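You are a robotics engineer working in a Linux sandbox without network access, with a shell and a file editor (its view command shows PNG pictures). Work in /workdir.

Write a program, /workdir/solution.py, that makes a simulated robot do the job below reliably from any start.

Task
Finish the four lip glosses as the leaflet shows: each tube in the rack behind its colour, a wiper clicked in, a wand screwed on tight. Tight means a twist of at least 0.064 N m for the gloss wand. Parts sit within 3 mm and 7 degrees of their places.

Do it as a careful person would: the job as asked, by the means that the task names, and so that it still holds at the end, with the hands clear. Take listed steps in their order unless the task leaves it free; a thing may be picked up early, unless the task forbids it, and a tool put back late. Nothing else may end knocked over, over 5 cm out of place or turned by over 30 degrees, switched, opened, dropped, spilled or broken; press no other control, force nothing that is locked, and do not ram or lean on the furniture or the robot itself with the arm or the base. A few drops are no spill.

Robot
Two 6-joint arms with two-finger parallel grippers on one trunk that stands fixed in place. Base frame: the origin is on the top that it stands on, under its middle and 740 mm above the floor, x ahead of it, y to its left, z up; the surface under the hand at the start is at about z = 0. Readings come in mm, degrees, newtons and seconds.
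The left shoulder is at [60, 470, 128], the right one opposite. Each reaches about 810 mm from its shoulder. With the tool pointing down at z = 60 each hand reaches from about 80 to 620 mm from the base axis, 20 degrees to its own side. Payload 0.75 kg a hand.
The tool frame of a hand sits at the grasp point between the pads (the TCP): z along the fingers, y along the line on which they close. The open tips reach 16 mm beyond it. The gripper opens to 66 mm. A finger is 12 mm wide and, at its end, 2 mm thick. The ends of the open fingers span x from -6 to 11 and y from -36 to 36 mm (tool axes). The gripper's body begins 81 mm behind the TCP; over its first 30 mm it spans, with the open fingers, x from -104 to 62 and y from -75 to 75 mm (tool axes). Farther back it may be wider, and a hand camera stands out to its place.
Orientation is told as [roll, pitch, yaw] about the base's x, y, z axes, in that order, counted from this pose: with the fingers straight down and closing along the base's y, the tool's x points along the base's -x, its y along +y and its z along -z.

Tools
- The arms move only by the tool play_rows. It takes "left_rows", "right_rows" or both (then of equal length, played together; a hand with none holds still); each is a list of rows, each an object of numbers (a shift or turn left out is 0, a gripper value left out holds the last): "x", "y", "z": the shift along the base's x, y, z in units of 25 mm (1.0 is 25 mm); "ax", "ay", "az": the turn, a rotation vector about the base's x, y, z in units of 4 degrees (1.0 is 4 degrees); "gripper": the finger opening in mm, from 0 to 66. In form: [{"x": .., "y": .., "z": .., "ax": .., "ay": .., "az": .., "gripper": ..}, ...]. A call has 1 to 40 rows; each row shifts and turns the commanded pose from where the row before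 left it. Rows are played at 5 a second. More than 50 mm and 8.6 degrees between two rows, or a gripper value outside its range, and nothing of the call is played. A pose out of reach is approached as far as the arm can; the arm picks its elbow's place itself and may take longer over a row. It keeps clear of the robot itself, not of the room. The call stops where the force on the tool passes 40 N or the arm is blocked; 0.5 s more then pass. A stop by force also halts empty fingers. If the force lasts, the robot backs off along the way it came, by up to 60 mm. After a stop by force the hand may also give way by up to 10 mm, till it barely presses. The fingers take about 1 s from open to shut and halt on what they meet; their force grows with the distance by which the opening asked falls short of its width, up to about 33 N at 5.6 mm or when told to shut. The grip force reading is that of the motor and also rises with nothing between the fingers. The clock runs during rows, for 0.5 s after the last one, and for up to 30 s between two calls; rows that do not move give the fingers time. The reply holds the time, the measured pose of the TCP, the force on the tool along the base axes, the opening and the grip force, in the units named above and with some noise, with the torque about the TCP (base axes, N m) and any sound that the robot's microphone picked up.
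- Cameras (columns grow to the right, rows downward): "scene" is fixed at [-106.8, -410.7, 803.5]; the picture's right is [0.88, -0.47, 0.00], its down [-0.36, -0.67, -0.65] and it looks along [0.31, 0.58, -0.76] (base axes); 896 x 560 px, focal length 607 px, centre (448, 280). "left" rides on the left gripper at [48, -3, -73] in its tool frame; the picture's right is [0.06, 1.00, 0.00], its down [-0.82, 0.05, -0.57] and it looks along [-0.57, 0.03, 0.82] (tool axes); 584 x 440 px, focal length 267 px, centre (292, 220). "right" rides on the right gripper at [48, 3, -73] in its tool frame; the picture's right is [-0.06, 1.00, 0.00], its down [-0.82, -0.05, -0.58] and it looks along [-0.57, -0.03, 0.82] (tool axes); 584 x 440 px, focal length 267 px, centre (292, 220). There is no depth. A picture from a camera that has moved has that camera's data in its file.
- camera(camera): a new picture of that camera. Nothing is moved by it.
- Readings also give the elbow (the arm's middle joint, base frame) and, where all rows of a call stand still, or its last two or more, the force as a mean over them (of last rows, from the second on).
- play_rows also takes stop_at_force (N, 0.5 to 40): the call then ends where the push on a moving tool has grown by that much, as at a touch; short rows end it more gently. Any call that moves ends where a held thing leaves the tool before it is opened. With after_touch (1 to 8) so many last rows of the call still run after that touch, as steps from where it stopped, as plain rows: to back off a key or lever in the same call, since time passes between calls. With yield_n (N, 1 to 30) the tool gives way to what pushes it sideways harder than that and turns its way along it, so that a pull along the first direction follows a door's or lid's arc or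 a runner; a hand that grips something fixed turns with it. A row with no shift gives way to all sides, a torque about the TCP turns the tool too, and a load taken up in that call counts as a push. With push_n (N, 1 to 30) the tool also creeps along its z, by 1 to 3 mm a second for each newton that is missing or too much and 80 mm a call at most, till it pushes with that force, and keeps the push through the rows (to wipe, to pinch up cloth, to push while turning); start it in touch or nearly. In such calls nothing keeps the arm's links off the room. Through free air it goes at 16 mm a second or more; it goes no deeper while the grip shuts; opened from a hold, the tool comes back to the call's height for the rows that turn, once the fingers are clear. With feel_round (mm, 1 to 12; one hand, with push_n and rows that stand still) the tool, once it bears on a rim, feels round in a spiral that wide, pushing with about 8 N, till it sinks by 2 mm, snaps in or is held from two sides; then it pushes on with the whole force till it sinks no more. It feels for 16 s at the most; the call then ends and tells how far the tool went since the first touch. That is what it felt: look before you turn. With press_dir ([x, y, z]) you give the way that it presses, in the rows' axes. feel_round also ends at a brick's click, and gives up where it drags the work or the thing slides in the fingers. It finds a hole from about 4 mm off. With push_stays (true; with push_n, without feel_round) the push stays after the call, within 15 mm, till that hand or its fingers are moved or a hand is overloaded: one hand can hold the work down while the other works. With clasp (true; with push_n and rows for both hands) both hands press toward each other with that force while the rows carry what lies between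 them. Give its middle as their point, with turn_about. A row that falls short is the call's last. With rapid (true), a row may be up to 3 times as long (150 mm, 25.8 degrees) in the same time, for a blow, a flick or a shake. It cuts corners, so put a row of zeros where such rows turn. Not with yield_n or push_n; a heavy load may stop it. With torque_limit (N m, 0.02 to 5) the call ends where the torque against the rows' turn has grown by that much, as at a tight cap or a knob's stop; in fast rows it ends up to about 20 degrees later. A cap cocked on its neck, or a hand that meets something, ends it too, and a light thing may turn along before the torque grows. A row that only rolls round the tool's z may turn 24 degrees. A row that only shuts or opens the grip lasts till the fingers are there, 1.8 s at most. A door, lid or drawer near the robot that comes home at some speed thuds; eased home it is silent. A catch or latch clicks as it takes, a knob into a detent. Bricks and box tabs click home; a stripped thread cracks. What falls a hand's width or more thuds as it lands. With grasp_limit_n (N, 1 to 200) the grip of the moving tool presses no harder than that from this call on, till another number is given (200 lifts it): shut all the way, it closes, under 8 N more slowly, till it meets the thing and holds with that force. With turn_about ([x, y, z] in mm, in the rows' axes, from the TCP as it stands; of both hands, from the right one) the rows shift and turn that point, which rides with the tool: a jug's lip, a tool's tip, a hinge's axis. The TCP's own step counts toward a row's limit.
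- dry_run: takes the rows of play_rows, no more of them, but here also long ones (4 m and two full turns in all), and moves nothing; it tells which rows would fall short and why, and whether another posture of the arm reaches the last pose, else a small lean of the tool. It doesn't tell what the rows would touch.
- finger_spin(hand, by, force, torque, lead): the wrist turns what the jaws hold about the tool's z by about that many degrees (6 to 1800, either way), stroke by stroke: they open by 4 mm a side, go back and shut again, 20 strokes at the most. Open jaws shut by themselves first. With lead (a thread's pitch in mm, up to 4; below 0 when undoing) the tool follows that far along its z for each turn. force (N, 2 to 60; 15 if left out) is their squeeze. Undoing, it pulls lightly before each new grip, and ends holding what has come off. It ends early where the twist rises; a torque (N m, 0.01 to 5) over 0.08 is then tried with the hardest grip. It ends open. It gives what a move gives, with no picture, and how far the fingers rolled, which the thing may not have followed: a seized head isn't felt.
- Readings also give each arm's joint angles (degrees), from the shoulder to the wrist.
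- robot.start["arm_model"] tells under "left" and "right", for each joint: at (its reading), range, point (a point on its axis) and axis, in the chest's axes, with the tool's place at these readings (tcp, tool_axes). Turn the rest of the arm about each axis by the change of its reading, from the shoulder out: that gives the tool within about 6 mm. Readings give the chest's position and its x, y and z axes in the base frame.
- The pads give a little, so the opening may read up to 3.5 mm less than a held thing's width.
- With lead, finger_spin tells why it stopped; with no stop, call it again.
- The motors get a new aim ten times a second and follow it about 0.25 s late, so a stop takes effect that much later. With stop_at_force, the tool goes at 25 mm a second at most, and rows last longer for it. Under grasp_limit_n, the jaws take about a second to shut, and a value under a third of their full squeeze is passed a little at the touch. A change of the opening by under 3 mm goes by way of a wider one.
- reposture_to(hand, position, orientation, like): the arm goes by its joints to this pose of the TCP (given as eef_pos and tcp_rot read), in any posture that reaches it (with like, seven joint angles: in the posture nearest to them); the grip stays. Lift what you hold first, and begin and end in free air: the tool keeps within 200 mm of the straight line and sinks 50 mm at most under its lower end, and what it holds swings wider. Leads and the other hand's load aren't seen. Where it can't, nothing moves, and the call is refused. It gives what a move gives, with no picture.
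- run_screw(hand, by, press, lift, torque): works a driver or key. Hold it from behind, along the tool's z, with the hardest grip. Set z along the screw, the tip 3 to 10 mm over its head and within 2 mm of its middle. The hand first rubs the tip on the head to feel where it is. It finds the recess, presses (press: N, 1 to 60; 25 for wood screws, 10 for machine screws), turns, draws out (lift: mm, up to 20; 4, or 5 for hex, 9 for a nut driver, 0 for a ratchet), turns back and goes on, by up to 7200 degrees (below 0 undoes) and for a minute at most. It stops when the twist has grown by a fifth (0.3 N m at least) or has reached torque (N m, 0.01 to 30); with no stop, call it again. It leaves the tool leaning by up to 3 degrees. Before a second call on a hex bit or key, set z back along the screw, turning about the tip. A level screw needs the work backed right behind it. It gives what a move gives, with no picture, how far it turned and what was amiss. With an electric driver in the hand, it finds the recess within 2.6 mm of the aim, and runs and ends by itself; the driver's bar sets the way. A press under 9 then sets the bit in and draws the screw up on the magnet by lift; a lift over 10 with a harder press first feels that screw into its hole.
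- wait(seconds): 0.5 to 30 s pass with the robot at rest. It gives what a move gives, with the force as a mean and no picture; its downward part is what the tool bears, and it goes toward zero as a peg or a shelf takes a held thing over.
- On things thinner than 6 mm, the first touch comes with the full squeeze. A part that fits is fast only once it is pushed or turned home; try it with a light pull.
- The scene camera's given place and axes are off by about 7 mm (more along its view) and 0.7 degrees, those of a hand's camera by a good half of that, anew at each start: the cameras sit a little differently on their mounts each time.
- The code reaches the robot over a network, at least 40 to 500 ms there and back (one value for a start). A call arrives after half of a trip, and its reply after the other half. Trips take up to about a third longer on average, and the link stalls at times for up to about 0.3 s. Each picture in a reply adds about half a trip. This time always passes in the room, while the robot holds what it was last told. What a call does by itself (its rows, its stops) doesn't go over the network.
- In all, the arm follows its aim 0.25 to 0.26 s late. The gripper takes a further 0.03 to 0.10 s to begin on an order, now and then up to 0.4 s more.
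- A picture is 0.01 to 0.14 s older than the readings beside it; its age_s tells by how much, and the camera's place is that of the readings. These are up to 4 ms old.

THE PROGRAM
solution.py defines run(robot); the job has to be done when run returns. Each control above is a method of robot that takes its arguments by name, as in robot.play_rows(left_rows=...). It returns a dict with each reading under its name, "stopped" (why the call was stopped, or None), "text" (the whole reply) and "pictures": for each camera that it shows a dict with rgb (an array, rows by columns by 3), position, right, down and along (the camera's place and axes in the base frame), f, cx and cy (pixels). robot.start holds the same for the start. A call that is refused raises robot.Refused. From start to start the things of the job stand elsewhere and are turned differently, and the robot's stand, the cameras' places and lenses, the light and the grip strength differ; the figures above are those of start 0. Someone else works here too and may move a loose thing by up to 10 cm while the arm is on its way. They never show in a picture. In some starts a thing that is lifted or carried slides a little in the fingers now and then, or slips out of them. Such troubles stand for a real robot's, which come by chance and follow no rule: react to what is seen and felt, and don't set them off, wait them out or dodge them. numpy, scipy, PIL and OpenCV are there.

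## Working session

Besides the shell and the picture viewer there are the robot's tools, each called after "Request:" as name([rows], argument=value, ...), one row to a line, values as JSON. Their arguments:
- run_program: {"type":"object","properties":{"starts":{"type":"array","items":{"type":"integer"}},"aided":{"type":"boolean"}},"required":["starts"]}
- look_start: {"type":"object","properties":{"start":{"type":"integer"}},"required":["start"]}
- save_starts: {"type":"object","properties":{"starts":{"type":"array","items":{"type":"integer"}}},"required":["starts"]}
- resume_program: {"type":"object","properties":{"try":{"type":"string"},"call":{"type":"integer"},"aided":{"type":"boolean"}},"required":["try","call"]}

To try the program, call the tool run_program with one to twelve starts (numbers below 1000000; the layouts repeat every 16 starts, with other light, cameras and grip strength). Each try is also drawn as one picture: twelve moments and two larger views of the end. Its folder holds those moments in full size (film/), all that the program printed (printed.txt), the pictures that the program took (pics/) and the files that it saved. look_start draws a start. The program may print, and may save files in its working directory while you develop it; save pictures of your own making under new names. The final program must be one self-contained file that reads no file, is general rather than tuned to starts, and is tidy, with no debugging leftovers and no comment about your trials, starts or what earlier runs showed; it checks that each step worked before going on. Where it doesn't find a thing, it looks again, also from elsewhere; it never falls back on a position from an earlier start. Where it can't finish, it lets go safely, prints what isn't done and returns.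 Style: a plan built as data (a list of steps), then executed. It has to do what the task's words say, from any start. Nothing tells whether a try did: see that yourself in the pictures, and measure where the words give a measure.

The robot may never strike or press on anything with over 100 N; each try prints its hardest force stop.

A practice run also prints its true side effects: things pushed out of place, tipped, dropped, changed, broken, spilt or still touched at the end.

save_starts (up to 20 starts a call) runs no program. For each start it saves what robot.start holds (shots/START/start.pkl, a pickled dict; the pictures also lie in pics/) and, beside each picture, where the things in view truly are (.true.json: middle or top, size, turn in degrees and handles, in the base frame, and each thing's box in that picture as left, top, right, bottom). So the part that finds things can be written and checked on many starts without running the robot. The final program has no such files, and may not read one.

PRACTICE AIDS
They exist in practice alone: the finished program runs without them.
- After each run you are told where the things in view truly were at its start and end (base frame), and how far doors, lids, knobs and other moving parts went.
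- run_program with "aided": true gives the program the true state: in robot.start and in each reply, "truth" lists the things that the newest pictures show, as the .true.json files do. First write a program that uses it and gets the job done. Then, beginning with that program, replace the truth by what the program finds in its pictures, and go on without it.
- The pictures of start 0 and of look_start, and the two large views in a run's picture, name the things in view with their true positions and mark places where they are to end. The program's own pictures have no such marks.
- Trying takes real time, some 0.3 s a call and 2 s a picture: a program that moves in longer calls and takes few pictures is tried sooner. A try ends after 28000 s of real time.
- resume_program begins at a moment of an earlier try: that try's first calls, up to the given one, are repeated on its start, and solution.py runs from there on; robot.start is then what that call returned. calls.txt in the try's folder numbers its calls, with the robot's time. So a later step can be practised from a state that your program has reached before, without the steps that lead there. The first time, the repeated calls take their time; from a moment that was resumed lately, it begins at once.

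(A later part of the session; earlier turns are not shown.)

```bash
cd /workdir; cat src/80_carry.py
```

```text
# ---------------------------------------------------------------- carrying a part to its seat

Grasp = collections.namedtuple("Grasp", "cost arm part hold spin shifts opening")
EASY = 18.0        # the cost up to which a carry is made without looking for a better way
DETOUR = 12.0      # the cost of setting a part down and taking it anew
RETRIES = [(0, 0), (0, 0), (1, 0), (-1, 0), (0, 1), (0, -1), (2, 0), (-2, 0)]      # in a part's capture


def spin_at(arm, part, hold, solids):
    """The cost and the spin with which a held part is best lowered into this pose."""
    return best_spin(arm, part, hold, [0 * UP, part.kind.entry[-1] * UP], part.kind.width + 10, solids)


def seat_holds(bench, seat):
    """The holds in which a part can be brought to the seat, each with its cost and its arm."""
    solids = bench.solids(*bench.column(seat.colour))
    holds = {lean: hold_of(seat.kind, lean, seat.kind.depths[0]) for lean in (0, 10, 20, 30, 40, 50, 55)}
    return [(lean / 10 + spin_at(arm, seat, hold, solids)[0], arm, hold)
            for lean, hold in holds.items() for arm in bench.arms]


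def any_holds(bench, kind):
    """The holds in which a part can at least be lifted, each with its cost and its arm."""
    leans = [0] + [side * lean for lean in (25, 50, 65, 80, 90, 105, 120, 135) for side in (1, -1)]
    return [(2 * i, arm, hold_of(kind, lean, depth))
            for i, depth in enumerate(kind.depths) for lean in leans for arm in bench.arms]


def best_grasp(bench, parts, holds):
    """The easiest way to take one of the parts in one of the holds."""
    best = Grasp(np.inf, *[None] * 6)
    for part in parts:
        solids = bench.solids(part)
        shifts = way_out(part, solids)
        for (onward, arm, hold), (extra, play) in itertools.product(sorted(holds, key=by_cost), ((0, 11), (2.5, 6))):
            if onward + extra < best.cost:
                cost, spin = best_spin(arm, part, hold, shifts, part.kind.width + play, solids)
                grasp = Grasp(onward + extra + cost, arm, part, hold, spin, shifts, part.kind.width + play)
                best = min(best, grasp, key=by_cost)
    return best


def refit(bench, view, part, slack):
    """Bring a part's place up to date from one picture. Its height and its tilt are known better than that."""
    level = np.abs(part.pose.axes[2]) < 0.7
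    spread = [*np.where(level, slack, 0.6), *np.where(level | (not part.stray), 0, 3)]
    found, score = match([view], part.kind, near_guesses(part.pose, slack), spread, bench.solids(part))
    if part.kind is WIPER:
        score *= tint_agrees([view], found)      # a bare neck has much the same outline
    if score < part.kind.sure - 0.1 or norm(found.pose.place - part.pose.place) > 3 * slack:
        part.stray = True
        raise Trouble(f"the {part.kind.name} is not where it was seen")
    part.pose = found.pose


def take(bench, grasp):
    """Find the part again, close the fingers on it and lift it clear."""
    _, arm, part, hold, spin, shifts, opening = grasp
    kind, balls = part.kind, hand_balls(opening)

    def tool(shift):
        return (part.pose.spun(spin) @ hold.inverse()).shifted(shift)

    above = raised(tool(shifts[-1]), hand_balls(OPEN))
    refit(bench, bench.look_from_near(arm, above, part.landmarks(), 15, [part]), part, 4)
    lowest = raised(tool(shifts[-1]), balls, part.balls()[:, 2:].sum(1).max() + 10)
    nears = [lowest.shifted(UP * height) for height in (0, 8, 16, 28, 44)]
    near = nears[np.minimum(clearance(arm, arm.joints_for(stack(nears)), balls, bench.solids()), 7).argmax()]
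    bench.travel(arm, near, opening)
    refit(bench, arm.look(), part, 2)
    arm.settle(tool(shifts[-1] + UP * (near.place - tool(shifts[-1]).place)[2]), kind.pad, 1.5, 3, 2.5)
    for shift in shifts[::-1]:
        glide(arm, tool(shift), kind.pad, 16)
    width = arm.grip(0, kind.squeeze)
    if not 0.65 * kind.width < width < kind.width + 2.5:
        arm.grip(opening)
        part.stray = True
        raise Trouble(f"the fingers shut to {width:.1f} mm, not on the {kind.name}")
    origin, arm.load = arm.pose(), Thing(kind, hold, part.colour)
    bench.loose.remove(part)
    for shift in shifts[1:]:
        arm.go(origin.shifted(shift), 8)
    rise(arm, step=12)


def check_load(view):
    """Measure how the part lies in the fingers: it may have slid or swung."""
    load, kind = view.arm.load, view.arm.load.kind
    spread = [2, 0.7, 2, 1, 4, 1.5 * (kind is TUBE)]
    found, score = match([view], kind, [view.tool @ load.pose], spread, None)
    if score < kind.sure + 0.25:
        swings = [Pose(kind.pad, turn([0, angle, 0])) @ Pose(kind.pad).inverse() for angle in (-12, 0, 12)]
        slides = [Pose(UP * kind.length * slide) for slide in (0.06, -0.06, -0.13, -0.2)]
        guesses = [view.tool @ swing @ load.pose @ slide for swing in swings for slide in slides]
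        other, better = match([view], kind, guesses, spread, None)
        if better > score + 0.1:
            found, score = other, better
    if score < 0.2 or view.width < 0.6 * kind.width:
        raise Trouble(f"the {kind.name} is not in the fingers")
    load.pose = view.tool.inverse() @ found.pose


def see_rack(bench, view):
    """The rack's pose as one picture has it, or None. The bench follows suit."""
    rack, load, found = bench.fixtures[RACK], view.arm.load, find_rack(view, bench.order)
    screens = Solids(bench.blocks(rack) + (placed(load.blocks(), view.tool) if load else []))
    guesses = [rack.pose] + ([found[0]] if found and norm(found[0].place - rack.pose.place) > 6 else [])
    for guess in guesses:
        pose, score = fit([view], RACK.shape, guess, [3, 3, 1.5, 0.3, 0.3, 1.5], (8, 5, 3, 2), screens)
        dots = pose.outer(DOTS)
        shown = view.shows(view.pixels(dots)) & ~screens.hide(view.camera.place, dots)
        right = np.array([dot_colour(view, dot) for dot in dots]) == bench.order
        if score > 0.55 and (right & shown).sum() > shown.sum() / 2:
            bench.set_rack(Pose(at_height(pose.place, 0), about_z(heading(pose.axes[:, 0]))))
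            return pose
    return None


def seat_for_load(bench, arm, colour):
    """The pose that the held part is to have in the rack."""
    seat = bench.seat(arm.load.kind, colour)
    spin = spin_at(arm, seat, arm.load.pose, bench.solids(*bench.column(colour)))[1]
    if spin is None:
        raise Trouble(f"the {colour} pocket is out of this grasp's reach")
    return seat.pose.spun(spin)


def find_seat(bench, arm, colour):
    """With the part held high, look for the rack, which may have been moved: ahead first, then to all sides."""
    misses = 0
    for _ in range(8):
        before, tool = bench.fixtures[RACK].pose, seat_for_load(bench, arm, colour) @ arm.load.pose.inverse()
        above = raised(tool, hand_balls(arm.width, arm.load), CLEAR + 30 * bool(misses))
        points = np.vstack(bench.dots() + DOT[::8, None]) + 70 * (misses > 1) * about_z(90 * misses)[0]
        view = bench.look_from_near(arm, above, points, 45)
        check_load(view)
        misses = 0 if see_rack(bench, view) else misses + 1
        if not misses and not bench.rack_moved(before):
            return
    raise Trouble("the rack is not where it was seen")


def see_seat(bench, arm, colour):
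    """Look at the part and at the opening that takes it in one picture. Gives the part's pose there, or None."""
    seat, below, before = seat_for_load(bench, arm, colour), bench.column(colour)[-1:], bench.fixtures[RACK].pose
    nearest = bench.dots()[norm(bench.dots() - seat.place).argsort()[:3]]
    points = below[0].pose.outer(ring(11, 0)[::4]) if below else np.vstack(nearest + DOT[::8, None])
    hover = seat.shifted(UP * (arm.load.kind.entry[-1] + (23 if below else 43))) @ arm.load.pose.inverse()
    view = bench.look_from_near(arm, hover, points, 22, below)
    check_load(view)
    rack = see_rack(bench, view)
    if bench.rack_moved(before) or not (rack or below):
        return None
    if rack:
        seat = rack @ before.inverse() @ seat
    for part in below:
        guesses = near_guesses(part.pose.shifted(UP * (rack.place[2] if rack else 0)), 2.5)
        screens = Solids(bench.blocks(part) + placed(arm.load.blocks(), view.tool))
        found, score = match([view], part.kind, guesses, [2, 2, 0.5, 1, 1, 0], screens, (5, 3, 2))
        if score < part.kind.sure - 0.15:
            return None
        seat = Pose(at_height(found.pose.place, seat.place[2]), seat.axes)
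    return seat


def aim_at_seat(bench, arm, colour):
    for _ in range(3):
        seat = see_seat(bench, arm, colour)
        if seat:
            return seat
        find_seat(bench, arm, colour)
    raise Trouble(f"the {colour} seat does not show from close by")


def let_in(bench, arm, seat):
    """Lower the load into its seat, step by step, until something holds it up. Tells whether it went in."""
    kind, snaps = arm.load.kind, arm.snaps
    mouth = seat.shifted(UP * (kind.entry[-1] - 1)) @ arm.load.pose.inverse()
    bench.travel(arm, mouth.shifted(UP * 13))
    glide(arm, mouth.shifted(UP * 3), arm.load.tip(), 5)
    for start, depth in zip((0, *kind.entry), kind.entry):
        goals = [mouth.shifted(-UP * each) for each in np.linspace(start, depth, 4)[1:]]
        arm.follow(arm.joints_for(stack(goals)), touching=True)
        reached = mouth.place[2] - arm.pose().place[2]
        if reached < depth - min(4, kind.entry[-1] / 3) or arm.snaps > snaps:
            break
    below_fingers = kind.length + arm.load.pose.inner(finger(arm.width, 1, 0))[:, 2].min()
    return reached > min(below_fingers, kind.entry[-1]) / 2 or arm.snaps > snaps


def put(bench, arm, aim):
    """Let the load into the pose that `aim` finds for it. Where it jams, look again and try a little aside."""
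    for attempt, offset in enumerate(RETRIES):
        if attempt:
            arm.go(arm.pose().shifted(UP * 25), 8)
        if let_in(bench, arm, aim() @ Pose(np.r_[offset, 0] * arm.load.kind.capture)):
            return
    raise Trouble(f"the {arm.load.kind.name} does not go into its place")


def release(arm):
    """Open the fingers and leave upward. Gives the part as it was let go."""
    part, arm.load = Thing(arm.load.kind, arm.pose() @ arm.load.pose, arm.load.colour), None
    arm.grip(part.kind.width + 10)
    rise(arm, 30, 14)
    return part


def rests(bench, kind, near):
    """Poses in which a part can be left near a point: on bare spots of the mat, or a wand in its stand."""
    spots = bench.bare[Solids(TRUNK + bench.blocks()).distance(bench.bare) > 55]
    spots = spots[norm(spots - near).argsort()[:16:2]]
    poses = [Pose(at_height(spot + axes[:, 2] * kind.length / 2, kind.lying[1]), axes)
             for spot in spots for axes in lying_axes(kind)]
    if kind is not WAND:
        return poses + [Pose(at_height(spot, kind.length)) for spot in spots]
    return poses + [slot for slot in bench.slots(kind)
                    if all(norm(part.pose.place - slot.place) > 30 for part in bench.loose)]


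def set_down(bench, arm, holds):
    """Bring the load to rest where it is easiest to take it again in one of the holds."""
    kind, solids, best = arm.load.kind, bench.solids(), (np.inf, None)
    for pose in rests(bench, kind, (arm.pose().place + bench.fixtures[RACK].pose.place) / 2):
        cost, spin = spin_at(arm, Thing(kind, pose), arm.load.pose, solids)
        if cost < best[0]:
            again = best_grasp(bench, [Thing(kind, pose)], holds).cost
            best = min(best, (cost + min(again, 50), pose.spun(spin)), key=by_cost)
    if best[1] is None:
        raise Trouble(f"there is no place to set the {kind.name} down")

    def aim():
        bench.travel(arm, raised(best[1] @ arm.load.pose.inverse(), hand_balls(arm.width, arm.load)))
        check_load(arm.look())
        return best[1]

    put(bench, arm, aim)


def let_go(bench, arm, holds):
    """Set the load down if it is still in the fingers. Either way, note where to look for it."""
    kind = arm.load.kind
    try:
        if arm.grip(0, kind.squeeze) > 0.6 * kind.width:
            set_down(bench, arm, holds)
    finally:
        lost = arm.width < 0.6 * kind.width
        part = release(arm)
        part.pose, part.stray = part.pose.shifted(UP * lost * (10 - part.heart()[2])), True
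        bench.loose.append(part)


def choose_grasp(bench, seat, holds):
    """The best way to take a part for the seat. Strays go first, while the rack has room.

    A part that lies too awkwardly is first moved to a better place.
    """
    def at_hand():
        return [part for part in bench.loose if part.kind is seat.kind and part.colour in (None, seat.colour)]

    if not at_hand():
        raise Trouble(f"no {seat.kind.name} for the {seat.colour} gloss is in the pictures")
    grasp = best_grasp(bench, [part for part in at_hand() if part.stray], holds)
    if grasp.cost > EASY:
        grasp = best_grasp(bench, at_hand(), holds)
    if grasp.cost > EASY:
        aside = best_grasp(bench, at_hand(), any_holds(bench, seat.kind))
        if aside.cost + DETOUR + min(holds, key=by_cost)[0] < grasp.cost:
            with_part(bench, aside, holds, None)
            bench.examine(seat.kind, bench.loose.pop().heart())
            grasp = best_grasp(bench, at_hand(), holds)
    if grasp.part is None:
        raise Trouble(f"no hand can bring a {seat.kind.name} to the {seat.colour} pocket")
    return grasp


def with_part(bench, grasp, holds, colour):
    """Take a part and seat it in this colour's column. Without a colour, or after trouble, set it down."""
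    arm = grasp.arm
    try:
        take(bench, grasp)
        if colour:
            find_seat(bench, arm, colour)
            put(bench, arm, lambda: aim_at_seat(bench, arm, colour))
            bench.mounted[grasp.part.kind, colour] = bench.seat(grasp.part.kind, colour)
            release(arm)
    finally:
        if arm.load:
            let_go(bench, arm, holds)


def mount(bench, kind, colour):
    """Bring a part of this kind to its seat in the column of this colour, and see that it stands there."""
    seat = bench.seat(kind, colour)
    for part in bench.loose:
        if part.kind is kind and norm(part.pose.place - seat.pose.place) < 6.5 and part.pose.axis[2] > 0.95:
            bench.loose.remove(part)
            bench.mounted[kind, colour] = seat
            return
    holds = seat_holds(bench, seat)
    grasp = choose_grasp(bench, seat, holds)
    arm, snaps = grasp.arm, grasp.arm.snaps
    with_part(bench, grasp, holds, colour)
    part = bench.mounted[kind, colour]
    part.fast = kind is WIPER and arm.snaps > snaps
    view = bench.look_from_near(arm, arm.pose(), part.pose.outer(ring(9, 0)[::4]), 22, bench.column(colour))
    refit(bench, view, part, 2.5)
    part.pose = bench.seat(kind, colour).pose
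```

```bash
cd /workdir; cat src/85_finish.py src/90_plan.py; cat dev/trace.py; cat dev/build.py
```

```text
# ---------------------------------------------------------------- clicking and screwing

PITCH, THREAD = 2.75, 720.0      # the wand's thread: mm a turn, and degrees in all
CAP_OPENING = 32.0


def look_over(bench, arm, part, above):
    """From about this tool pose, make sure that the rack stands where it did, and find the part on it."""
    before, points = bench.fixtures[RACK].pose, np.vstack([part.pose.outer(ring(9, 0)[::2]), bench.dots()])
    view = bench.look_from_near(arm, above, points, 15, bench.column(part.colour))
    seen = see_rack(bench, view) or any([see_rack(bench, each) for each in bench.look_round(arm, bench.dots(), 2)])
    if not seen or bench.rack_moved(before):
        raise Trouble("the rack is not where it was seen")
    refit(bench, view, part, 2.5)


def click(bench, kind, colour):
    """Press the wiper into the tube's neck with the fingertips, until it snaps."""
    wiper, solids = bench.mounted[kind, colour], bench.solids(*bench.column(colour))
    hold = Pose([3.5, 0, 16], FINGERS_DOWN)
    plans = [(*best_spin(arm, wiper, hold, [0 * UP], 6, solids), arm) for arm in bench.arms]
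    _, spin, arm = min(plans, key=lambda plan: plan[0] + 2 * (plan[2] in bench.parked))
    if spin is None:
        raise Trouble(f"no hand reaches the {colour} wiper from above")
    look_over(bench, arm, wiper, raised(wiper.pose.spun(spin) @ hold.inverse(), hand_balls(OPEN)))
    goal, snaps = wiper.pose.spun(spin) @ hold.inverse(), arm.snaps
    bench.travel(arm, goal.shifted(UP * 14), 6)
    glide(arm, goal.shifted(UP * 4), hold.place, 6)
    for depth in range(4, 35, 6):
        goals = [goal.shifted(-UP * each) for each in (depth - 3, depth, depth)]
        if arm.play(arm.joints_for(stack(goals)), touching=True) or arm.snaps > snaps:
            break
    rise(arm, 30, 10)
    bench.presses[colour] += 1
    wiper.fast = arm.snaps > snaps or bench.presses[colour] > 2      # found in its seat after each full press
    if not wiper.fast:
        wiper.stray = True
        raise Trouble(f"the {colour} wiper did not snap in")


def over_cap(arm, top, roll):
    """The posture with the pads round a cap whose top is there, and the wrist rolled clockwise by so much."""
    return np.r_[arm.joints_for(Pose(top - UP * 6, FINGERS_DOWN))[:5], arm.chain.sense * roll]


def free_rolls(bench, arm, wand):
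    """The longest run of wrist rolls over the cap that keeps the hand clear: its cost, the arm, and its ends."""
    rolls = np.arange(-140, 141, 10)
    q = np.array([over_cap(arm, wand.pose.place - UP * 5, roll) for roll in rolls])
    free = clearance(arm, q, hand_balls(CAP_OPENING), bench.solids(*bench.column(wand.colour))) > 6
    runs = np.split(rolls, np.flatnonzero(np.diff(free)) + 1)[int(not free[0])::2]
    first, last = max(runs, key=len, default=rolls[:1])[[0, -1]]
    return strain(arm, q).min() + (600 / (last - first) if last - first >= 40 else np.inf), arm, first, last


def tighten(bench, kind, colour):
    """Screw the wand down stroke by stroke, and draw it tight against the end of its thread."""
    wand, turned = bench.mounted[kind, colour], bench.turned
    cost, arm, first, last = min((free_rolls(bench, arm, wand) for arm in bench.arms), key=by_cost)
    if np.isinf(cost):
        raise Trouble(f"no hand has room to turn the {colour} wand")
    look_over(bench, arm, wand, raised(arm.pose(over_cap(arm, wand.pose.place, first)), hand_balls(OPEN), CLEAR + 10))
    top, budget = at_height(wand.pose.place, kind.top), turned[colour] + 1.5 * THREAD

    def roll():
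        return arm.chain.sense * arm.q[5]

    def posture(at, further=0.0):
        return over_cap(arm, top - UP * PITCH * np.clip(turned[colour] + further, 0, THREAD) / 360, at)

    def twist(by, step, limit):
        """Turn the cap, and tell whether the twist grew by the limit."""
        start = roll()
        path = np.linspace(arm.q, posture(start + by, by), int(abs(by) / step) + 2)[1:]
        stopped = arm.play(path, torque_limit=limit)
        turned[colour] += roll() - start
        return bool(stopped)

    def stroke():
        """Turn on as far as the wrist has room. Tells whether the cap stood firm against twice the twist asked."""
        while last - roll() > 12:
            if twist(min(100, last - roll()), 8 if turned[colour] < THREAD - 140 else 5, 0.06) and last - roll() > 12:
                before = turned[colour]
                if twist(min(24, last - roll()), 1.5, 0.13) and turned[colour] - before < 10:
                    return True
        return False

    bench.travel(arm, arm.pose(posture(first)).shifted(UP * 34), CAP_OPENING)
    arm.settle(arm.pose(posture(first)).shifted(UP * 32), (0, 0, 11), 1.5, 3, 2.5)
    glide(arm, arm.pose(posture(first)), (0, 0, 11), 16)
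    try:
        while turned[colour] < budget:
            if abs(arm.grip(0) - kind.width) > 3:
                raise Trouble(f"the fingers do not hold the {colour} cap")
            if stroke():
                wand.fast = turned[colour] > THREAD - 60
                if turned[colour] < THREAD / 2:
                    twist(first - roll(), 5, 0.3)      # a cap that went on askew is undone
                break
            arm.grip(CAP_OPENING)
            arm.follow(arm.sweep(arm.q, posture(first)))
            arm.settle(arm.pose(posture(first)), (0, 0, 11), 1, 1.5, 3, 3)
    finally:
        arm.grip(CAP_OPENING)
        rise(arm, 30, 14)
    if not wand.fast:
        raise Trouble(f"the {colour} wand is not tight after {turned[colour]:.0f} degrees")
# ---------------------------------------------------------------- the plan

Step = collections.namedtuple("Step", "text action kind colour")
SHIFTS = (0, 0, 20, -20, 10, -10)      # for each try of a step: how far from their usual places the cameras survey


def build_plan():
    """The leaflet's steps: all tubes, then all wipers, then all wands."""
    plan = [Step("stand the tube in the rack", mount, TUBE, colour) for colour in COLOURS]
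    for colour in COLOURS:
        plan.append(Step("set a wiper in the neck", mount, WIPER, colour))
        plan.append(Step("click the wiper in", click, WIPER, colour))
    plan += [Step("set a wand in the tube", mount, WAND, colour) for colour in COLOURS]
    plan += [Step("screw the wand tight", tighten, WAND, colour) for colour in COLOURS]
    return plan


def is_done(bench, step):
    part = bench.mounted.get((step.kind, step.colour))
    return bool(part) and not part.stray and (step.action is mount or part.fast)


def next_step(bench, plan, tries):
    """The first step that is not done, leaving out each gloss whose next step has had all its tries."""
    waiting = [step for step in plan if not is_done(bench, step)]
    stuck = {step.colour for step in waiting if tries[step] == len(SHIFTS)}
    return next((step for step in waiting if step.colour not in stuck), None)


def run(robot):
    bench, plan, tries = Bench(robot), build_plan(), collections.Counter()
    troubles = (Trouble, robot.Refused, ValueError)
    while step := next_step(bench, plan, tries):
        tries[step] += 1
        try:
            if not bench.known:
                bench.survey(SHIFTS[tries[step] - 1])
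            step.action(bench, step.kind, step.colour)
        except troubles as trouble:
            print(f"{step.colour}, {step.text}: {trouble}")
            bench.known = False
    for arm in bench.arms:
        try:
            bench.park(arm)
        except troubles as trouble:
            print(f"parking the {arm.name} arm: {trouble}")
    undone = [step for step in plan if not is_done(bench, step)]
    for step in undone:
        print(f"Not done: {step.colour}, {step.text}")
    if not undone:
        print("All four glosses are finished.")
# ---- development tracer
_R=None; _depth=[0]; _tf=None; _B=[None]
def _say(*a):
    _tf.write('%4d %6.0f %s%s\n'%(len(_R.log),_R.time,'  '*_depth[0],' '.join(str(x) for x in a))); _tf.flush()
def _near(kind,c):
    T=[t for t in (_R.truth or []) if kind.name in t['name'] and ('tray' in kind.name)==('tray' in t['name'])]
    if not T: return ''
    t=min(T,key=lambda t:norm(np.array(t['centre'])-c)); return 'err%s tilt%s'%((c-np.array(t['centre'])).round(1),t.get('tilt'))
def _fmt(x):
    if isinstance(x,Thing):
        c=x.pose.outer([0,0,-getattr(x.kind,'length',-27)/2])
        return '<%s %s %s ax%s %s>'%(x.kind.name,x.colour or '',x.pose.place.round(1),x.pose.axis.round(2),_near(x.kind,c))
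    if isinstance(x,Pose): return 'P%s%s'%(x.place.round(1),x.axis.round(2))
    if isinstance(x,Kind): return x.name
    if isinstance(x,Arm): return x.name
    if isinstance(x,View): return 'view%d'%x.i
    if isinstance(x,Bench) or isinstance(x,Solids) or callable(x): return ''
    if isinstance(x,Grasp):
        if x.part is None: return 'none'
        return 'cost %.1f %s %s lean %.0f spin %s n%d open %.0f'%(x.cost,_fmt(x.arm),_fmt(x.part),np.degrees(np.arctan2(-x.hold.axis[0],-x.hold.axis[2])),x.spin,len(x.shifts),x.opening)
    if isinstance(x,(list,tuple)): return '['+' '.join(_fmt(y) for y in x[:5])+']'
    if isinstance(x,np.ndarray): return str(x.round(1)) if x.size<8 else 'arr'
    if isinstance(x,(float,np.floating)): return '%.2f'%x
    return str(x)
def _wrap(owner,name,before=True,after=None):
    f=owner[name] if isinstance(owner,dict) else getattr(owner,name)
    def g(*a,**k):
        if before: _say(name,*[_fmt(x) for x in a if not (isinstance(x,list) and len(x)>5)])
        _depth[0]+=1
        try: r=f(*a,**k)
        except Exception as e:
            _depth[0]-=1; _say(name,'RAISED',repr(e)); raise
        _depth[0]-=1
        if after: 
            t=after(r,*a,**k)
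            if t is not None: _say(name,'->',t)
        return r
    g.__name__=name
    if isinstance(owner,dict): owner[name]=g
    else: setattr(owner,name,g)
def _install():
    G=globals()
    def look(v,arm):
        v.i=len(_R.log)-1; _R.note('view',arm.name,'',arm.errors)
    _wrap(Arm,'look',False,look)
    def mt(r,views,kind,*a,**k):
        if len(views)==1: _R.note('match',views[0].i,kind.name,r[0].pose.place,r[0].pose.axes,r[1],views[0].errors); return '%s %s %.2f'%(_fmt(views[0]),_fmt(r[0]),r[1])
    _wrap(G,'match',False,mt)
    def sv(r,B,*a,**k):
        _B[0]=B; _R.note('bench',[(t.kind.name,t.colour,t.stray,t.pose.place,t.pose.axes) for t in [*B.fixtures.values(),*B.loose,*B.mounted.values()]],[a.errors for a in B.arms])
        return ''.join('\n'+' '*16+_fmt(t)+' stray'*t.stray for t in [*B.fixtures.values(),*B.loose])+''.join('\n'+' '*16+str(a.errors.round(2)) for a in B.arms)
    _wrap(Bench,'survey',True,sv)
    _wrap(Bench,'examine',True,lambda r,B,*a:'%d views, last loose %s'%(len(r),_fmt(B.loose[-1]) if B.loose else ''))
    _wrap(Arm,'settle',False,lambda r,arm,goal,point,*a,**k:arm.miss(goal,point).round(1))
    _wrap(Arm,'grip',False,lambda r,arm,*a,**k:'%s: %.1f'%(a,r))
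    def call(r,arm,rows,**k):
        d=_R.log[-1][2]
        if r or d.get('heard'): return '%s STOP %s f%s heard %s'%(arm.name,str(r)[:70],d[arm.name+'_contact_force'],d.get('heard'))
    _wrap(Arm,'call',False,call)
    res=lambda r,*a,**k:_fmt(r)
    for n in ('choose_grasp','match_stray','see_rack','see_seat','free_rolls','release'): _wrap(G,n,False,res)
    for n in ('mount','click','tighten','find_seat','set_down','let_go','take'): _wrap(G,n,True)
    _wrap(G,'check_load',False,lambda r,view:_fmt(view.arm.load.pose))
    _wrap(G,'let_in',False,lambda r,B,arm,seat:'%s off %s'%(r,((arm.pose()@arm.load.pose).place-seat.place).round(1)))
_src_run=run
def run(robot):
    global _R,_tf
    _R=Rec(robot); _tf=open('trace.txt','w'); _install()
    if '_fault' in globals(): _fault()
    try: _src_run(_R)
    except Exception: _tb.print_exc(); _say(_tb.format_exc())
    finally: _R.save()
import glob,sys
def source():
    return '\n\n'.join(open(f).read() for f in sorted(glob.glob('/workdir/src/*.py')))
if __name__=='__main__':
    s=source(); open('/workdir/dev/gloss.py','w').write(s)
    if len(sys.argv)>1:
        t='' if sys.argv[1]=='final' else '\n\n'+open('/workdir/dev/rec.py').read()+'\n\n'+open(sys.argv[1]).read()
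        open('/workdir/solution.py','w').write(s+t)
    compile(s,'gloss','exec'); print(len(s.split('\n')),'lines')
```

```bash
cd /workdir/dev; cat ed.py; echo ------; cat sv.py; echo ------; cat t50.py; echo -----; cat t22.py; echo ----; cat rec.py; ls ../runs | tail -30
```

```text
def sub(f,a,b,n=1):
    p='/workdir/'+(f if '/' in f else 'src/'+f); s=open(p).read(); assert s.count(a)==n,(f,a,s.count(a)); open(p,'w').write(s.replace(a,b))
def between(f,a,b,new):
    p='/workdir/'+(f if '/' in f else 'src/'+f); s=open(p).read(); i=s.index(a); j=s.index(b,i) if b else len(s); open(p,'w').write(s[:i]+new+s[j:])
------
"""python sv.py out cols scale run:view[:zoom] ...   draws views with the matched shapes"""
from rp import *
KINDS={k.name:k for k in (TUBE,WIPER,WAND,RACK,TUBE_TRAY,WAND_TRAY,LEAFLET)}
_c={}
def get(r):
    if r not in _c:
        D=load(r); F=Fake(D); A={h:Arm(F,h) for h in('left','right')}; V={}
        E={n[0]-1:n[4] for n in D['notes'] if n[1]=='view'}
        for i,(name,k,d) in enumerate(D['log']):
            if name=='camera':
                F.next=decode(d); a=A[k['camera']]; a.errors=E.get(i,a.errors); v=a.look(); v.arm=copy.copy(a); v.truth=d.get('truth',[]); v.i=i; V[i]=v
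                v.matches=[(KINDS[n[3]],Pose(n[4],n[5]),n[6]) for n in D['notes'] if n[1]=='match' and n[2]==i]
            elif 'left_eef_pos' in d:
                for a in A.values(): a.read(d)
        _c[r]=V,D
    return _c[r]
def bench_at(r,i):
    V,D=get(r); n=[n for n in D['notes'] if n[1]=='bench' and n[0]<=i+1][-1]
    T=[]
    for name,col,stray,p,ax in n[2]:
        t=Thing(KINDS[name],Pose(p,ax),col); t.stray=stray; T.append(t)
    return T
def draw(v,extra=(),k=1):
    im=cv2.resize(u8(v),None,fx=k,fy=k,interpolation=cv2.INTER_CUBIC)
    for kind,pose,sc in list(v.matches)+list(extra):
        for u in outl(v,kind.shape,pose): 
            if np.abs(u).max()<3000: cv2.circle(im,tuple((u*k+(k-1)/2).round().astype(int).tolist()),0,(0,255,255),-1)
    return im
if __name__=='__main__':
    cols,k=int(sys.argv[1]),float(sys.argv[2]); ims=[]
    for a in sys.argv[3:]:
        p=a.split(':'); V,D=get(p[0])
        for i in p[1].split(','):
            v=V[int(i)]
            if len(p)>2:
                kind,pose,sc=v.matches[int(p[2])]; im=zoom(v,pose.outer([0,0,-kind.length/3]),int(k),55,[(outl(v,kk.shape,pp),(0,255,255)) for kk,pp,_ in v.matches[-2:]])
            else: im=draw(v,k=k)
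            im=np.ascontiguousarray(im); cv2.putText(im,p[0][4:]+':'+i,(4,14),0,.45,(255,255,0),1); ims.append(im)
    while len(ims)%cols: ims.append(0*ims[0])
    cv2.imwrite('/tmp/s.png',np.vstack([np.hstack(ims[i:i+cols]) for i in range(0,len(ims),cols)])[...,::-1])
------
from sv import *
V,D=get('019_start61'); ids=[i for i in V if 52<i<=60]+[i for i in V if 570<i<=577]; print(ids)
T=bench_at('019_start61',61); scr=Solids([TABLE]+[b for t in T for b in t.blocks()])
g=Pose([338.3,-423.1,10],about_z(-19.3)@turn([0,90,0])); ims=[]
for i in ids:
    v=V[i]; p,s=match([v],WAND,[g],[4,4,4,12,12,0],scr); print(i,v.arm.name,v.q.round(),p.pose.place,p.pose.axis,s,tint_agrees([v],p))
    ims.append(draw(v,[(WAND,g,0)],0.75))
cv2.imwrite('/tmp/s.png',np.vstack([np.hstack(ims[:3]),np.hstack(ims[3:6])])[...,::-1])
-----
from t21 import *
for r in sys.argv[1:]:
    A,V,W,C,fixed=setup(r); L=Thing(LEAFLET,find_leaflet(W))
    screens=Solids([b for t in fixed for b in t.blocks()]+[TABLE]); found=[]
    err=lambda th:min(((th.pose.outer([0,0,-th.kind.length/2])-t['centre'],t['tilt'],t['name']) for t in things(V,th.kind.name) if 'tray' not in t['name']),key=lambda x:norm(x[0]))
    print(r,'bare',len(find_bare_spots(W)))
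    for kind in (TUBE,WIPER,WAND):
        tray=[t for t in fixed if t.kind is SLOTS[kind][0]][0]; out=[]
        for s in SLOTS[kind][1]:
            th,sc=match_slot(W,kind,tray.pose@Pose(s),screens); e=err(th); ok=norm(e[0])<11 and e[1]<5
            out.append('%.2f%s'%(sc,'' if ok else ' EMPTY'))
            if ok: found.append(th)
        print('  ',kind.name,' | '.join(out),end='')
    print()
    for kind in (TUBE,WAND,WIPER):
        if sum(t.kind is kind for t in found)==4: continue
        taken=[b for t in found+[fixed[0],L] for b in t.blocks()]+fixed[2].blocks()[1:]
        scr=Solids([b for t in fixed+found for b in t.blocks()]+[TABLE]); false=[]
        for b in blobs(W,kind,taken):
            th,sc=match_stray(W,kind,b,scr); e=err(th)
            if norm(e[0])>30: false.append(round(sc,2)); continue
            print('     ',kind.name,b.round(),'%.2f'%sc,'tilt %.0f'%angle_between(th.pose.axis,UP),(e[0].round(1),e[1]),end=' ')
            cv=[v for v in V if v.tag not in('survey','rack') and norm(v.camera.place-b)<260 and v.shows(v.pixels(b)[None],20)[0]]
            if len(cv)>1:
                th,sc=match_stray(cv,kind,th.heart(),scr); print('close',len(cv),'%.2f'%sc,'tilt %.0f az %.0f'%(angle_between(th.pose.axis,UP),heading(th.pose.axis)),err(th)[0].round(1),end='')
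            print()
        print('      false',kind.name,[float(x) for x in false])
----
import pickle as _pk, time as _tm, traceback as _tb
np.set_printoptions(precision=2,suppress=True,linewidth=190)
class Rec:
    def __init__(s,robot):
        s._r=robot; s.start=robot.start; s.Refused=robot.Refused; s.log=[]; s.notes=[]; s.truth=robot.start.get('truth'); s.t0=_tm.time(); s.time=0
        s.start=dict(robot.start); s.start.pop('truth',None)
    def __getattr__(s,name):
        def f(**k):
            r=getattr(s._r,name)(**k); d=dict(r)
            if 'time_s' in d: s.time=d['time_s']
            if d.get('truth'): s.truth=d['truth']
            if d.get('pictures'):
                d['pictures']={c:{**p,'rgb':cv2.imencode('.png',np.ascontiguousarray(p['rgb']),[cv2.IMWRITE_PNG_COMPRESSION,1])[1]} for c,p in d['pictures'].items()}
            s.log.append((name,k,d)); r=dict(r); r.pop('truth',None); return r
        return f
    def note(s,*a): s.notes.append((len(s.log),)+a)
    def save(s):
        _pk.dump(dict(start=s._r.start,log=s.log,notes=s.notes),open('rec.pkl','wb')); print('real %.0f cpu %.0f robot %.0f calls %d'%(_tm.time()-s.t0,_tm.process_time(),s.time,len(s.log)))
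012_start14
012_start2
012_start4
012_start7
013_start11
013_start14
014_start11
014_start14
015_start11
016_start11
016_start27
016_start43
017_start11
017_start27
018_start15
018_start2
018_start4
018_start9
019_start48
019_start49
019_start51
019_start52
019_start53
019_start54
019_start55
019_start58
019_start59
019_start60
019_start61
019_start62
```

```bash
cd /workdir/dev; cat t51.py; echo ------; cat t53.py; echo ------; cat t54.py; echo -----; cat tr.py; echo ----; cat t23.py
```

```text
from rp import *
import re
def vec(s): return np.array([float(x) for x in s.split()])
def attempts(r):
    D=load(r); L=open(path(r)+'/trace.txt').read().split('\n'); out=[]; F=Fake(D); A={h:Arm(F,h) for h in('left','right')}
    M=[n for n in D['notes'] if n[1]=='match']; E={n[0]-1:n[4] for n in D['notes'] if n[1]=='view'}; seat=None; n=0
    for l in L:
        m=re.search(r'mount  (\w+) (\w+)',l)
        if m: kind,col=m[1],m[2]; n=0
        m=re.match(r' *(\d+).*see_seat -> P\[(.*?)\]',l)
        if m: vi,seat=int(m[1])-1,vec(m[2])
        m=re.match(r' *(\d+).*let_in -> (\w+) off \[(.*)\]',l)
        if m and seat is not None:
            ms=[x for x in M if x[2]==vi and x[3]==kind]; d=D['log'][vi][2]; h=D['log'][vi][1]['camera']
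            out.append(dict(r=r,kind=kind,col=col,n=n,vi=vi,end=int(m[1]),seat=seat,ok=m[2]=='True',off=vec(m[3]),load=Pose(ms[0][4],ms[0][5]),score=ms[0][6],truth=d['truth'],h=h,pic=d['pictures'][h])); n+=1; seat=None
    return out
if __name__=='__main__':
  for k in sys.argv[2:]:
    for a in attempts('019_start'+k):
        if a['kind']!=sys.argv[1]: continue
        K={'tube':TUBE,'wiper':WIPER,'wand':WAND}[a['kind']]
        c=a['load'].outer([0,0,-K.length/2]); t=min((t for t in a['truth'] if K.name in t['name'] and 'tray' not in t['name']),key=lambda t:norm(c-t['centre']))
        rk=[t for t in a['truth'] if 'rack' in t['name']]
        if not rk: continue
        ts=tpose(rk[0]).outer(POCKETS[list(COLOURS).index(a['col'])])
        al=np.array(a['pic']['along']); R=about_z(heading(al))
        e=(c-t['centre'])@R; es=(a['seat']-at_height(ts,K.top))@R
        lat=(c-a['seat'])@R
        print(k,a['col'][:3],a['n'],'OK' if a['ok'] else '  ','rel',(es-e).round(1),'tilt',(np.degrees(a['load'].axis@R))[:2].round(1),t['tilt'],'sc %.2f'%a['score'],'from',lat.round(),'off',(a['off']@R).round(1))
------
from t51 import *
rows=[]
for k in '48 49 51 52 53 54 55 58 59 60 61 62'.split():
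    r='019_start'+k; D=load(r); F=Fake(D); A={h:Arm(F,h) for h in('left','right')}; E={n[0]-1:n[4] for n in D['notes'] if n[1]=='view'}
    for a in attempts(r):
        K={'tube':TUBE,'wiper':WIPER,'wand':WAND}[a['kind']]; arm=A[a['h']]; arm.errors=E[a['vi']]
        c=a['load'].outer([0,0,-K.length/2]); t=min((t for t in a['truth'] if K.name in t['name'] and 'tray' not in t['name']),key=lambda t:norm(c-t['centre']))
        rk=[t for t in a['truth'] if 'rack' in t['name']]
        if not rk: continue
        ts=tpose(rk[0]).outer(POCKETS[list(COLOURS).index(a['col'])])
        if K is not TUBE:
            tt=[t for t in a['truth'] if a['col']+' gloss tube' in t['name']]
            if not tt: continue
            ts=np.array(tt[0]['centre'],float)
        R=about_z(heading(np.array(a['pic']['along']))); rel=((a['seat']-at_height(ts,K.top))-(c-t['centre']))@R
        q=arm.chain.inverse(*(lambda p:(p.place-arm.picture_bias,p.axes))(arm.tool_in(a['pic']))); tool=arm.pose(q); H=tool.inverse()@a['load']; eye=(tool@arm.mount()).place
        tips=[]
        for n,kk,d in D['log'][a['vi']+1:a['end']]:
            arm.read(d); tips.append(((arm.pose()@H).outer([0,0,-K.length])-a['seat']+UP*(K.length-K.entry[-1]+1))@R)
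        tips=np.array(tips); j=max(i for i in range(len(tips)) if tips[i,2]>1.4 or i==0) if a['ok'] else None
        mouth=at_height(a['seat'],K.top-K.length+K.entry[-1]); ray=(mouth-eye)@R; tipray=(a['load'].outer([0,0,-K.length])-eye)@R
        rows.append(dict(k=k,kind=a['kind'],col=a['col'],n=a['n'],ok=a['ok'],rel=rel,tips=tips,slope=ray[:2]/-ray[2],tipslope=tipray[:2]/-tipray[2],off=a['off']@R,tilt=np.degrees(a['load'].axis@R)[:2],tt=t['tilt'],sc=a['score']))
pickle.dump(rows,open('/tmp/rows.pkl','wb'))
for kind in('tube','wiper','wand'):
    X=[r for r in rows if r['kind']==kind]; rel=np.array([r['rel'] for r in X]); sl=np.array([r['slope'] for r in X]); f=np.array([r['n']==0 for r in X])
    print(kind,len(X),'first: mean',rel[f].mean(0),'sd',rel[f].std(0),'slope',sl.mean(0),'after ray fix sd',(rel[f,:2]+sl[f]*rel[f,2:]).std(0),'mean',(rel[f,:2]+sl[f]*rel[f,2:]).mean(0))
for r in [r for r in rows if r['kind']=='tube'][:46]: print(r['k'],r['col'][:2],r['n'],'OK' if r['ok'] else '--',r['rel'][:2].round(1),' '.join('%.1f,%.1f,%.0f'%tuple(t) for t in r['tips'] if -6<t[2]<7))
------
from rp import *
def history(r):
    """per arm: list of (call index, commanded joints per row, reading after, stopped, width)"""
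    D=load(r); F=Fake(D); A={h:Arm(F,h) for h in('left','right')}; C={h:A[h].reading for h in A}; H={h:[] for h in A}
    for i,(n,k,d) in enumerate(D['log']):
        if n!='play_rows': continue
        h='left' if 'left_rows' in k else 'right'; a=A[h]; q0=a.q; c=C[h]; P=[c]
        for row in k[h+'_rows']:
            c=c.nudged(np.array([row.get(x,0) for x in('x','y','z','ax','ay','az')])*[25,25,25,4,4,4]); P.append(c)
        a.read(d); S=stack(P); Q=a.chain.inverse(S.place,S.axes)
        C[h]=a.reading if d['stopped'] else c
        if len(Q)>13 or 'short' in d['text']: C[h]=a.chain.aim(a.q+LAG*np.sign(Q[-1]-Q[-4]))
        H[h].append(dict(i=i,Q=Q,q0=q0,q=a.q,stop=bool(d['stopped']),w=a.width,t=d['time_s'],f=np.array(d[h+'_contact_force'])))
    return A,H
def droop(a,q):
    p=a.chain.aim(q); return a.chain.inverse(p.place,p.axes)-q
if __name__=='__main__':
    r,h,lo,hi=sys.argv[1],sys.argv[2],int(sys.argv[3]),int(sys.argv[4]); A,H=history(r)
    for e in H[h]:
        if lo<=e['i']<=hi: print(e['i'],len(e['Q'])-1,'dc',' '.join('%5.2f'%x for x in e['Q'][-1]-e['Q'][0]),'| dq',' '.join('%5.2f'%x for x in e['q']-e['q0']),'| lag',' '.join('%5.2f'%x for x in e['Q'][-1]-e['q']-droop(A[h],e['q'])))
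    print(e['q'])
-----
import sys,re
r,a,b=sys.argv[1],int(sys.argv[2]),int(sys.argv[3]); skip=sys.argv[4].split(',') if len(sys.argv)>4 else []
L=open(f'/workdir/runs/{r}/trace.txt').read().split('\n'); n=0; out=[]
for i,l in enumerate(L):
    m=re.match(r' *(\d+) +(\d+) (.*)',l)
    if m: n=int(m[1]); t=m[3]
    else: t=l.strip()
    if not a<=n<=b or not t.strip(): continue
    if any(s in t for s in skip): continue
    if 'match ->' in t and i+1<len(L) and t.split('<')[0].strip() in L[i+1]: continue
    t=re.sub(r'\[ +','[',t); t=re.sub(r'(?<=\S) +',' ',t); t=t.replace(' ]',']').replace('ax[0. 0. 1.] ','').replace(' -> ',' ').replace(' tilt0','').replace('-0. ','0 ').replace('0. ','0 ').replace('  ',' ')
    print(n,t)
----
from rp import *
import json,time
def truth(k):
    T={}
    for f in glob.glob(f'../shots/{k}/pics/*.true.json'):
        d=json.load(open(f)); d=d if isinstance(d,list) else d.get('things',d)
        for t in d: T[t['name'],tuple(t['centre'])]=t
    return list(T.values())
class R0:
    def __init__(s,k): s.start=pickle.load(open(f'/workdir/shots/{k}/start.pkl','rb'))
AZ={(0,'wand'):174,(1,'wand'):-176,(4,'wand'):32,(7,'wand'):177,(11,'wand'):-169,(1,'wiper'):174,(7,'wiper'):93}
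def bench_of(k,sign=1):
    B=Bench(R0(k)); B.order=list(COLOURS)
    for t in truth(k):
        n=t['name']; c=np.array(t['centre'],float)
        for K in (RACK,TUBE_TRAY,WAND_TRAY):
            if K.name in n: B.fixtures[K]=Thing(K,tpose(t))
        if 'leaflet' in n: B.fixtures[LEAFLET]=Thing(LEAFLET,tpose(t)@Pose([0,-96.5,0],about_z(90)))
        if 'tray' in n: continue
        for K in (TUBE,WIPER,WAND):
            if K.name in n:
                tilt=t['tilt'] if t['tilt']>30 else 0; az=AZ.get((k,K.name),t['yaw']+90*sign) if tilt else t['yaw']
                ax=about_z(az)@turn([0,tilt,0]); p=Thing(K,Pose(c+ax[:,2]*K.length/2,ax),n.split()[0] if K is TUBE else None)
                p.stray=abs(p.pose.place[2]-SLOTS[K][1][0,2])>2; B.loose.append(p)
    return B
def lean_of(g): return np.degrees(np.arctan2(-g.hold.axis[0],-g.hold.axis[2]))
def show(g): return '%s%.0f:%.0f%s%s%s'%(g.arm.name[0].upper(),lean_of(g),g.cost,'*'*int(g.part.stray),'d'*(len(g.shifts)>1),'n'*(g.opening<g.part.kind.width+8))
if __name__=='__main__':
  import gloss as G
  def fake_with(B,g,holds,colour):
      B.loose.remove(g.part); kind=g.part.kind; best=(np.inf,None); solids=B.solids()
      for pose in rests(B,kind,(g.part.pose.place+B.fixtures[RACK].pose.place)/2):
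          cost,spin=spin_at(g.arm,Thing(kind,pose),g.hold,solids)
          if cost<best[0]:
              best=min(best,(cost+min(best_grasp(B,[Thing(kind,pose)],holds).cost,50),pose.spun(spin)),key=by_cost)
      print('(shunt',show(g),'to',None if best[1] is None else (best[1].place.round().tolist(),best[1].axis.round(1).tolist()),'%.0f)'%best[0],end=' ')
      p=Thing(kind,best[1],g.part.colour); p.stray=True; B.loose+=[p,p]
  G.with_part=fake_with; Bench.examine=lambda *a:None
  for k in map(int,sys.argv[1:]):
    for sign in ((1,-1) if k in(3,5,6,10,13) else (1,)):
        B=bench_of(k,sign); t0=time.time(); print(k,sign,end=' ')
        pts=GRID[::10,::10].reshape(-1,3); B.bare=pts[(np.abs(pts[:,1])<450)&(pts[:,0]>80)&(pts[:,0]<520)]
        for kind in (TUBE,WIPER,WAND):
            for col in COLOURS:
                seat=B.seat(kind,col)
                try:
                    c=choose_grasp(B,seat,seat_holds(B,seat)); B.loose.remove(c.part); print(show(c),end=' ')
                except Trouble as e: print('FAIL',str(e)[:12],end=' ')
                B.mounted[kind,col]=seat
            print('|',end=' ')
        for col in COLOURS:
            c,arm,a,b=min((free_rolls(B,arm,B.mounted[WAND,col]) for arm in B.arms),key=by_cost); print('%s%d'%(arm.name[0],b-a),end=' ')
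        print('%.0fs'%(time.time()-t0),flush=True)
```

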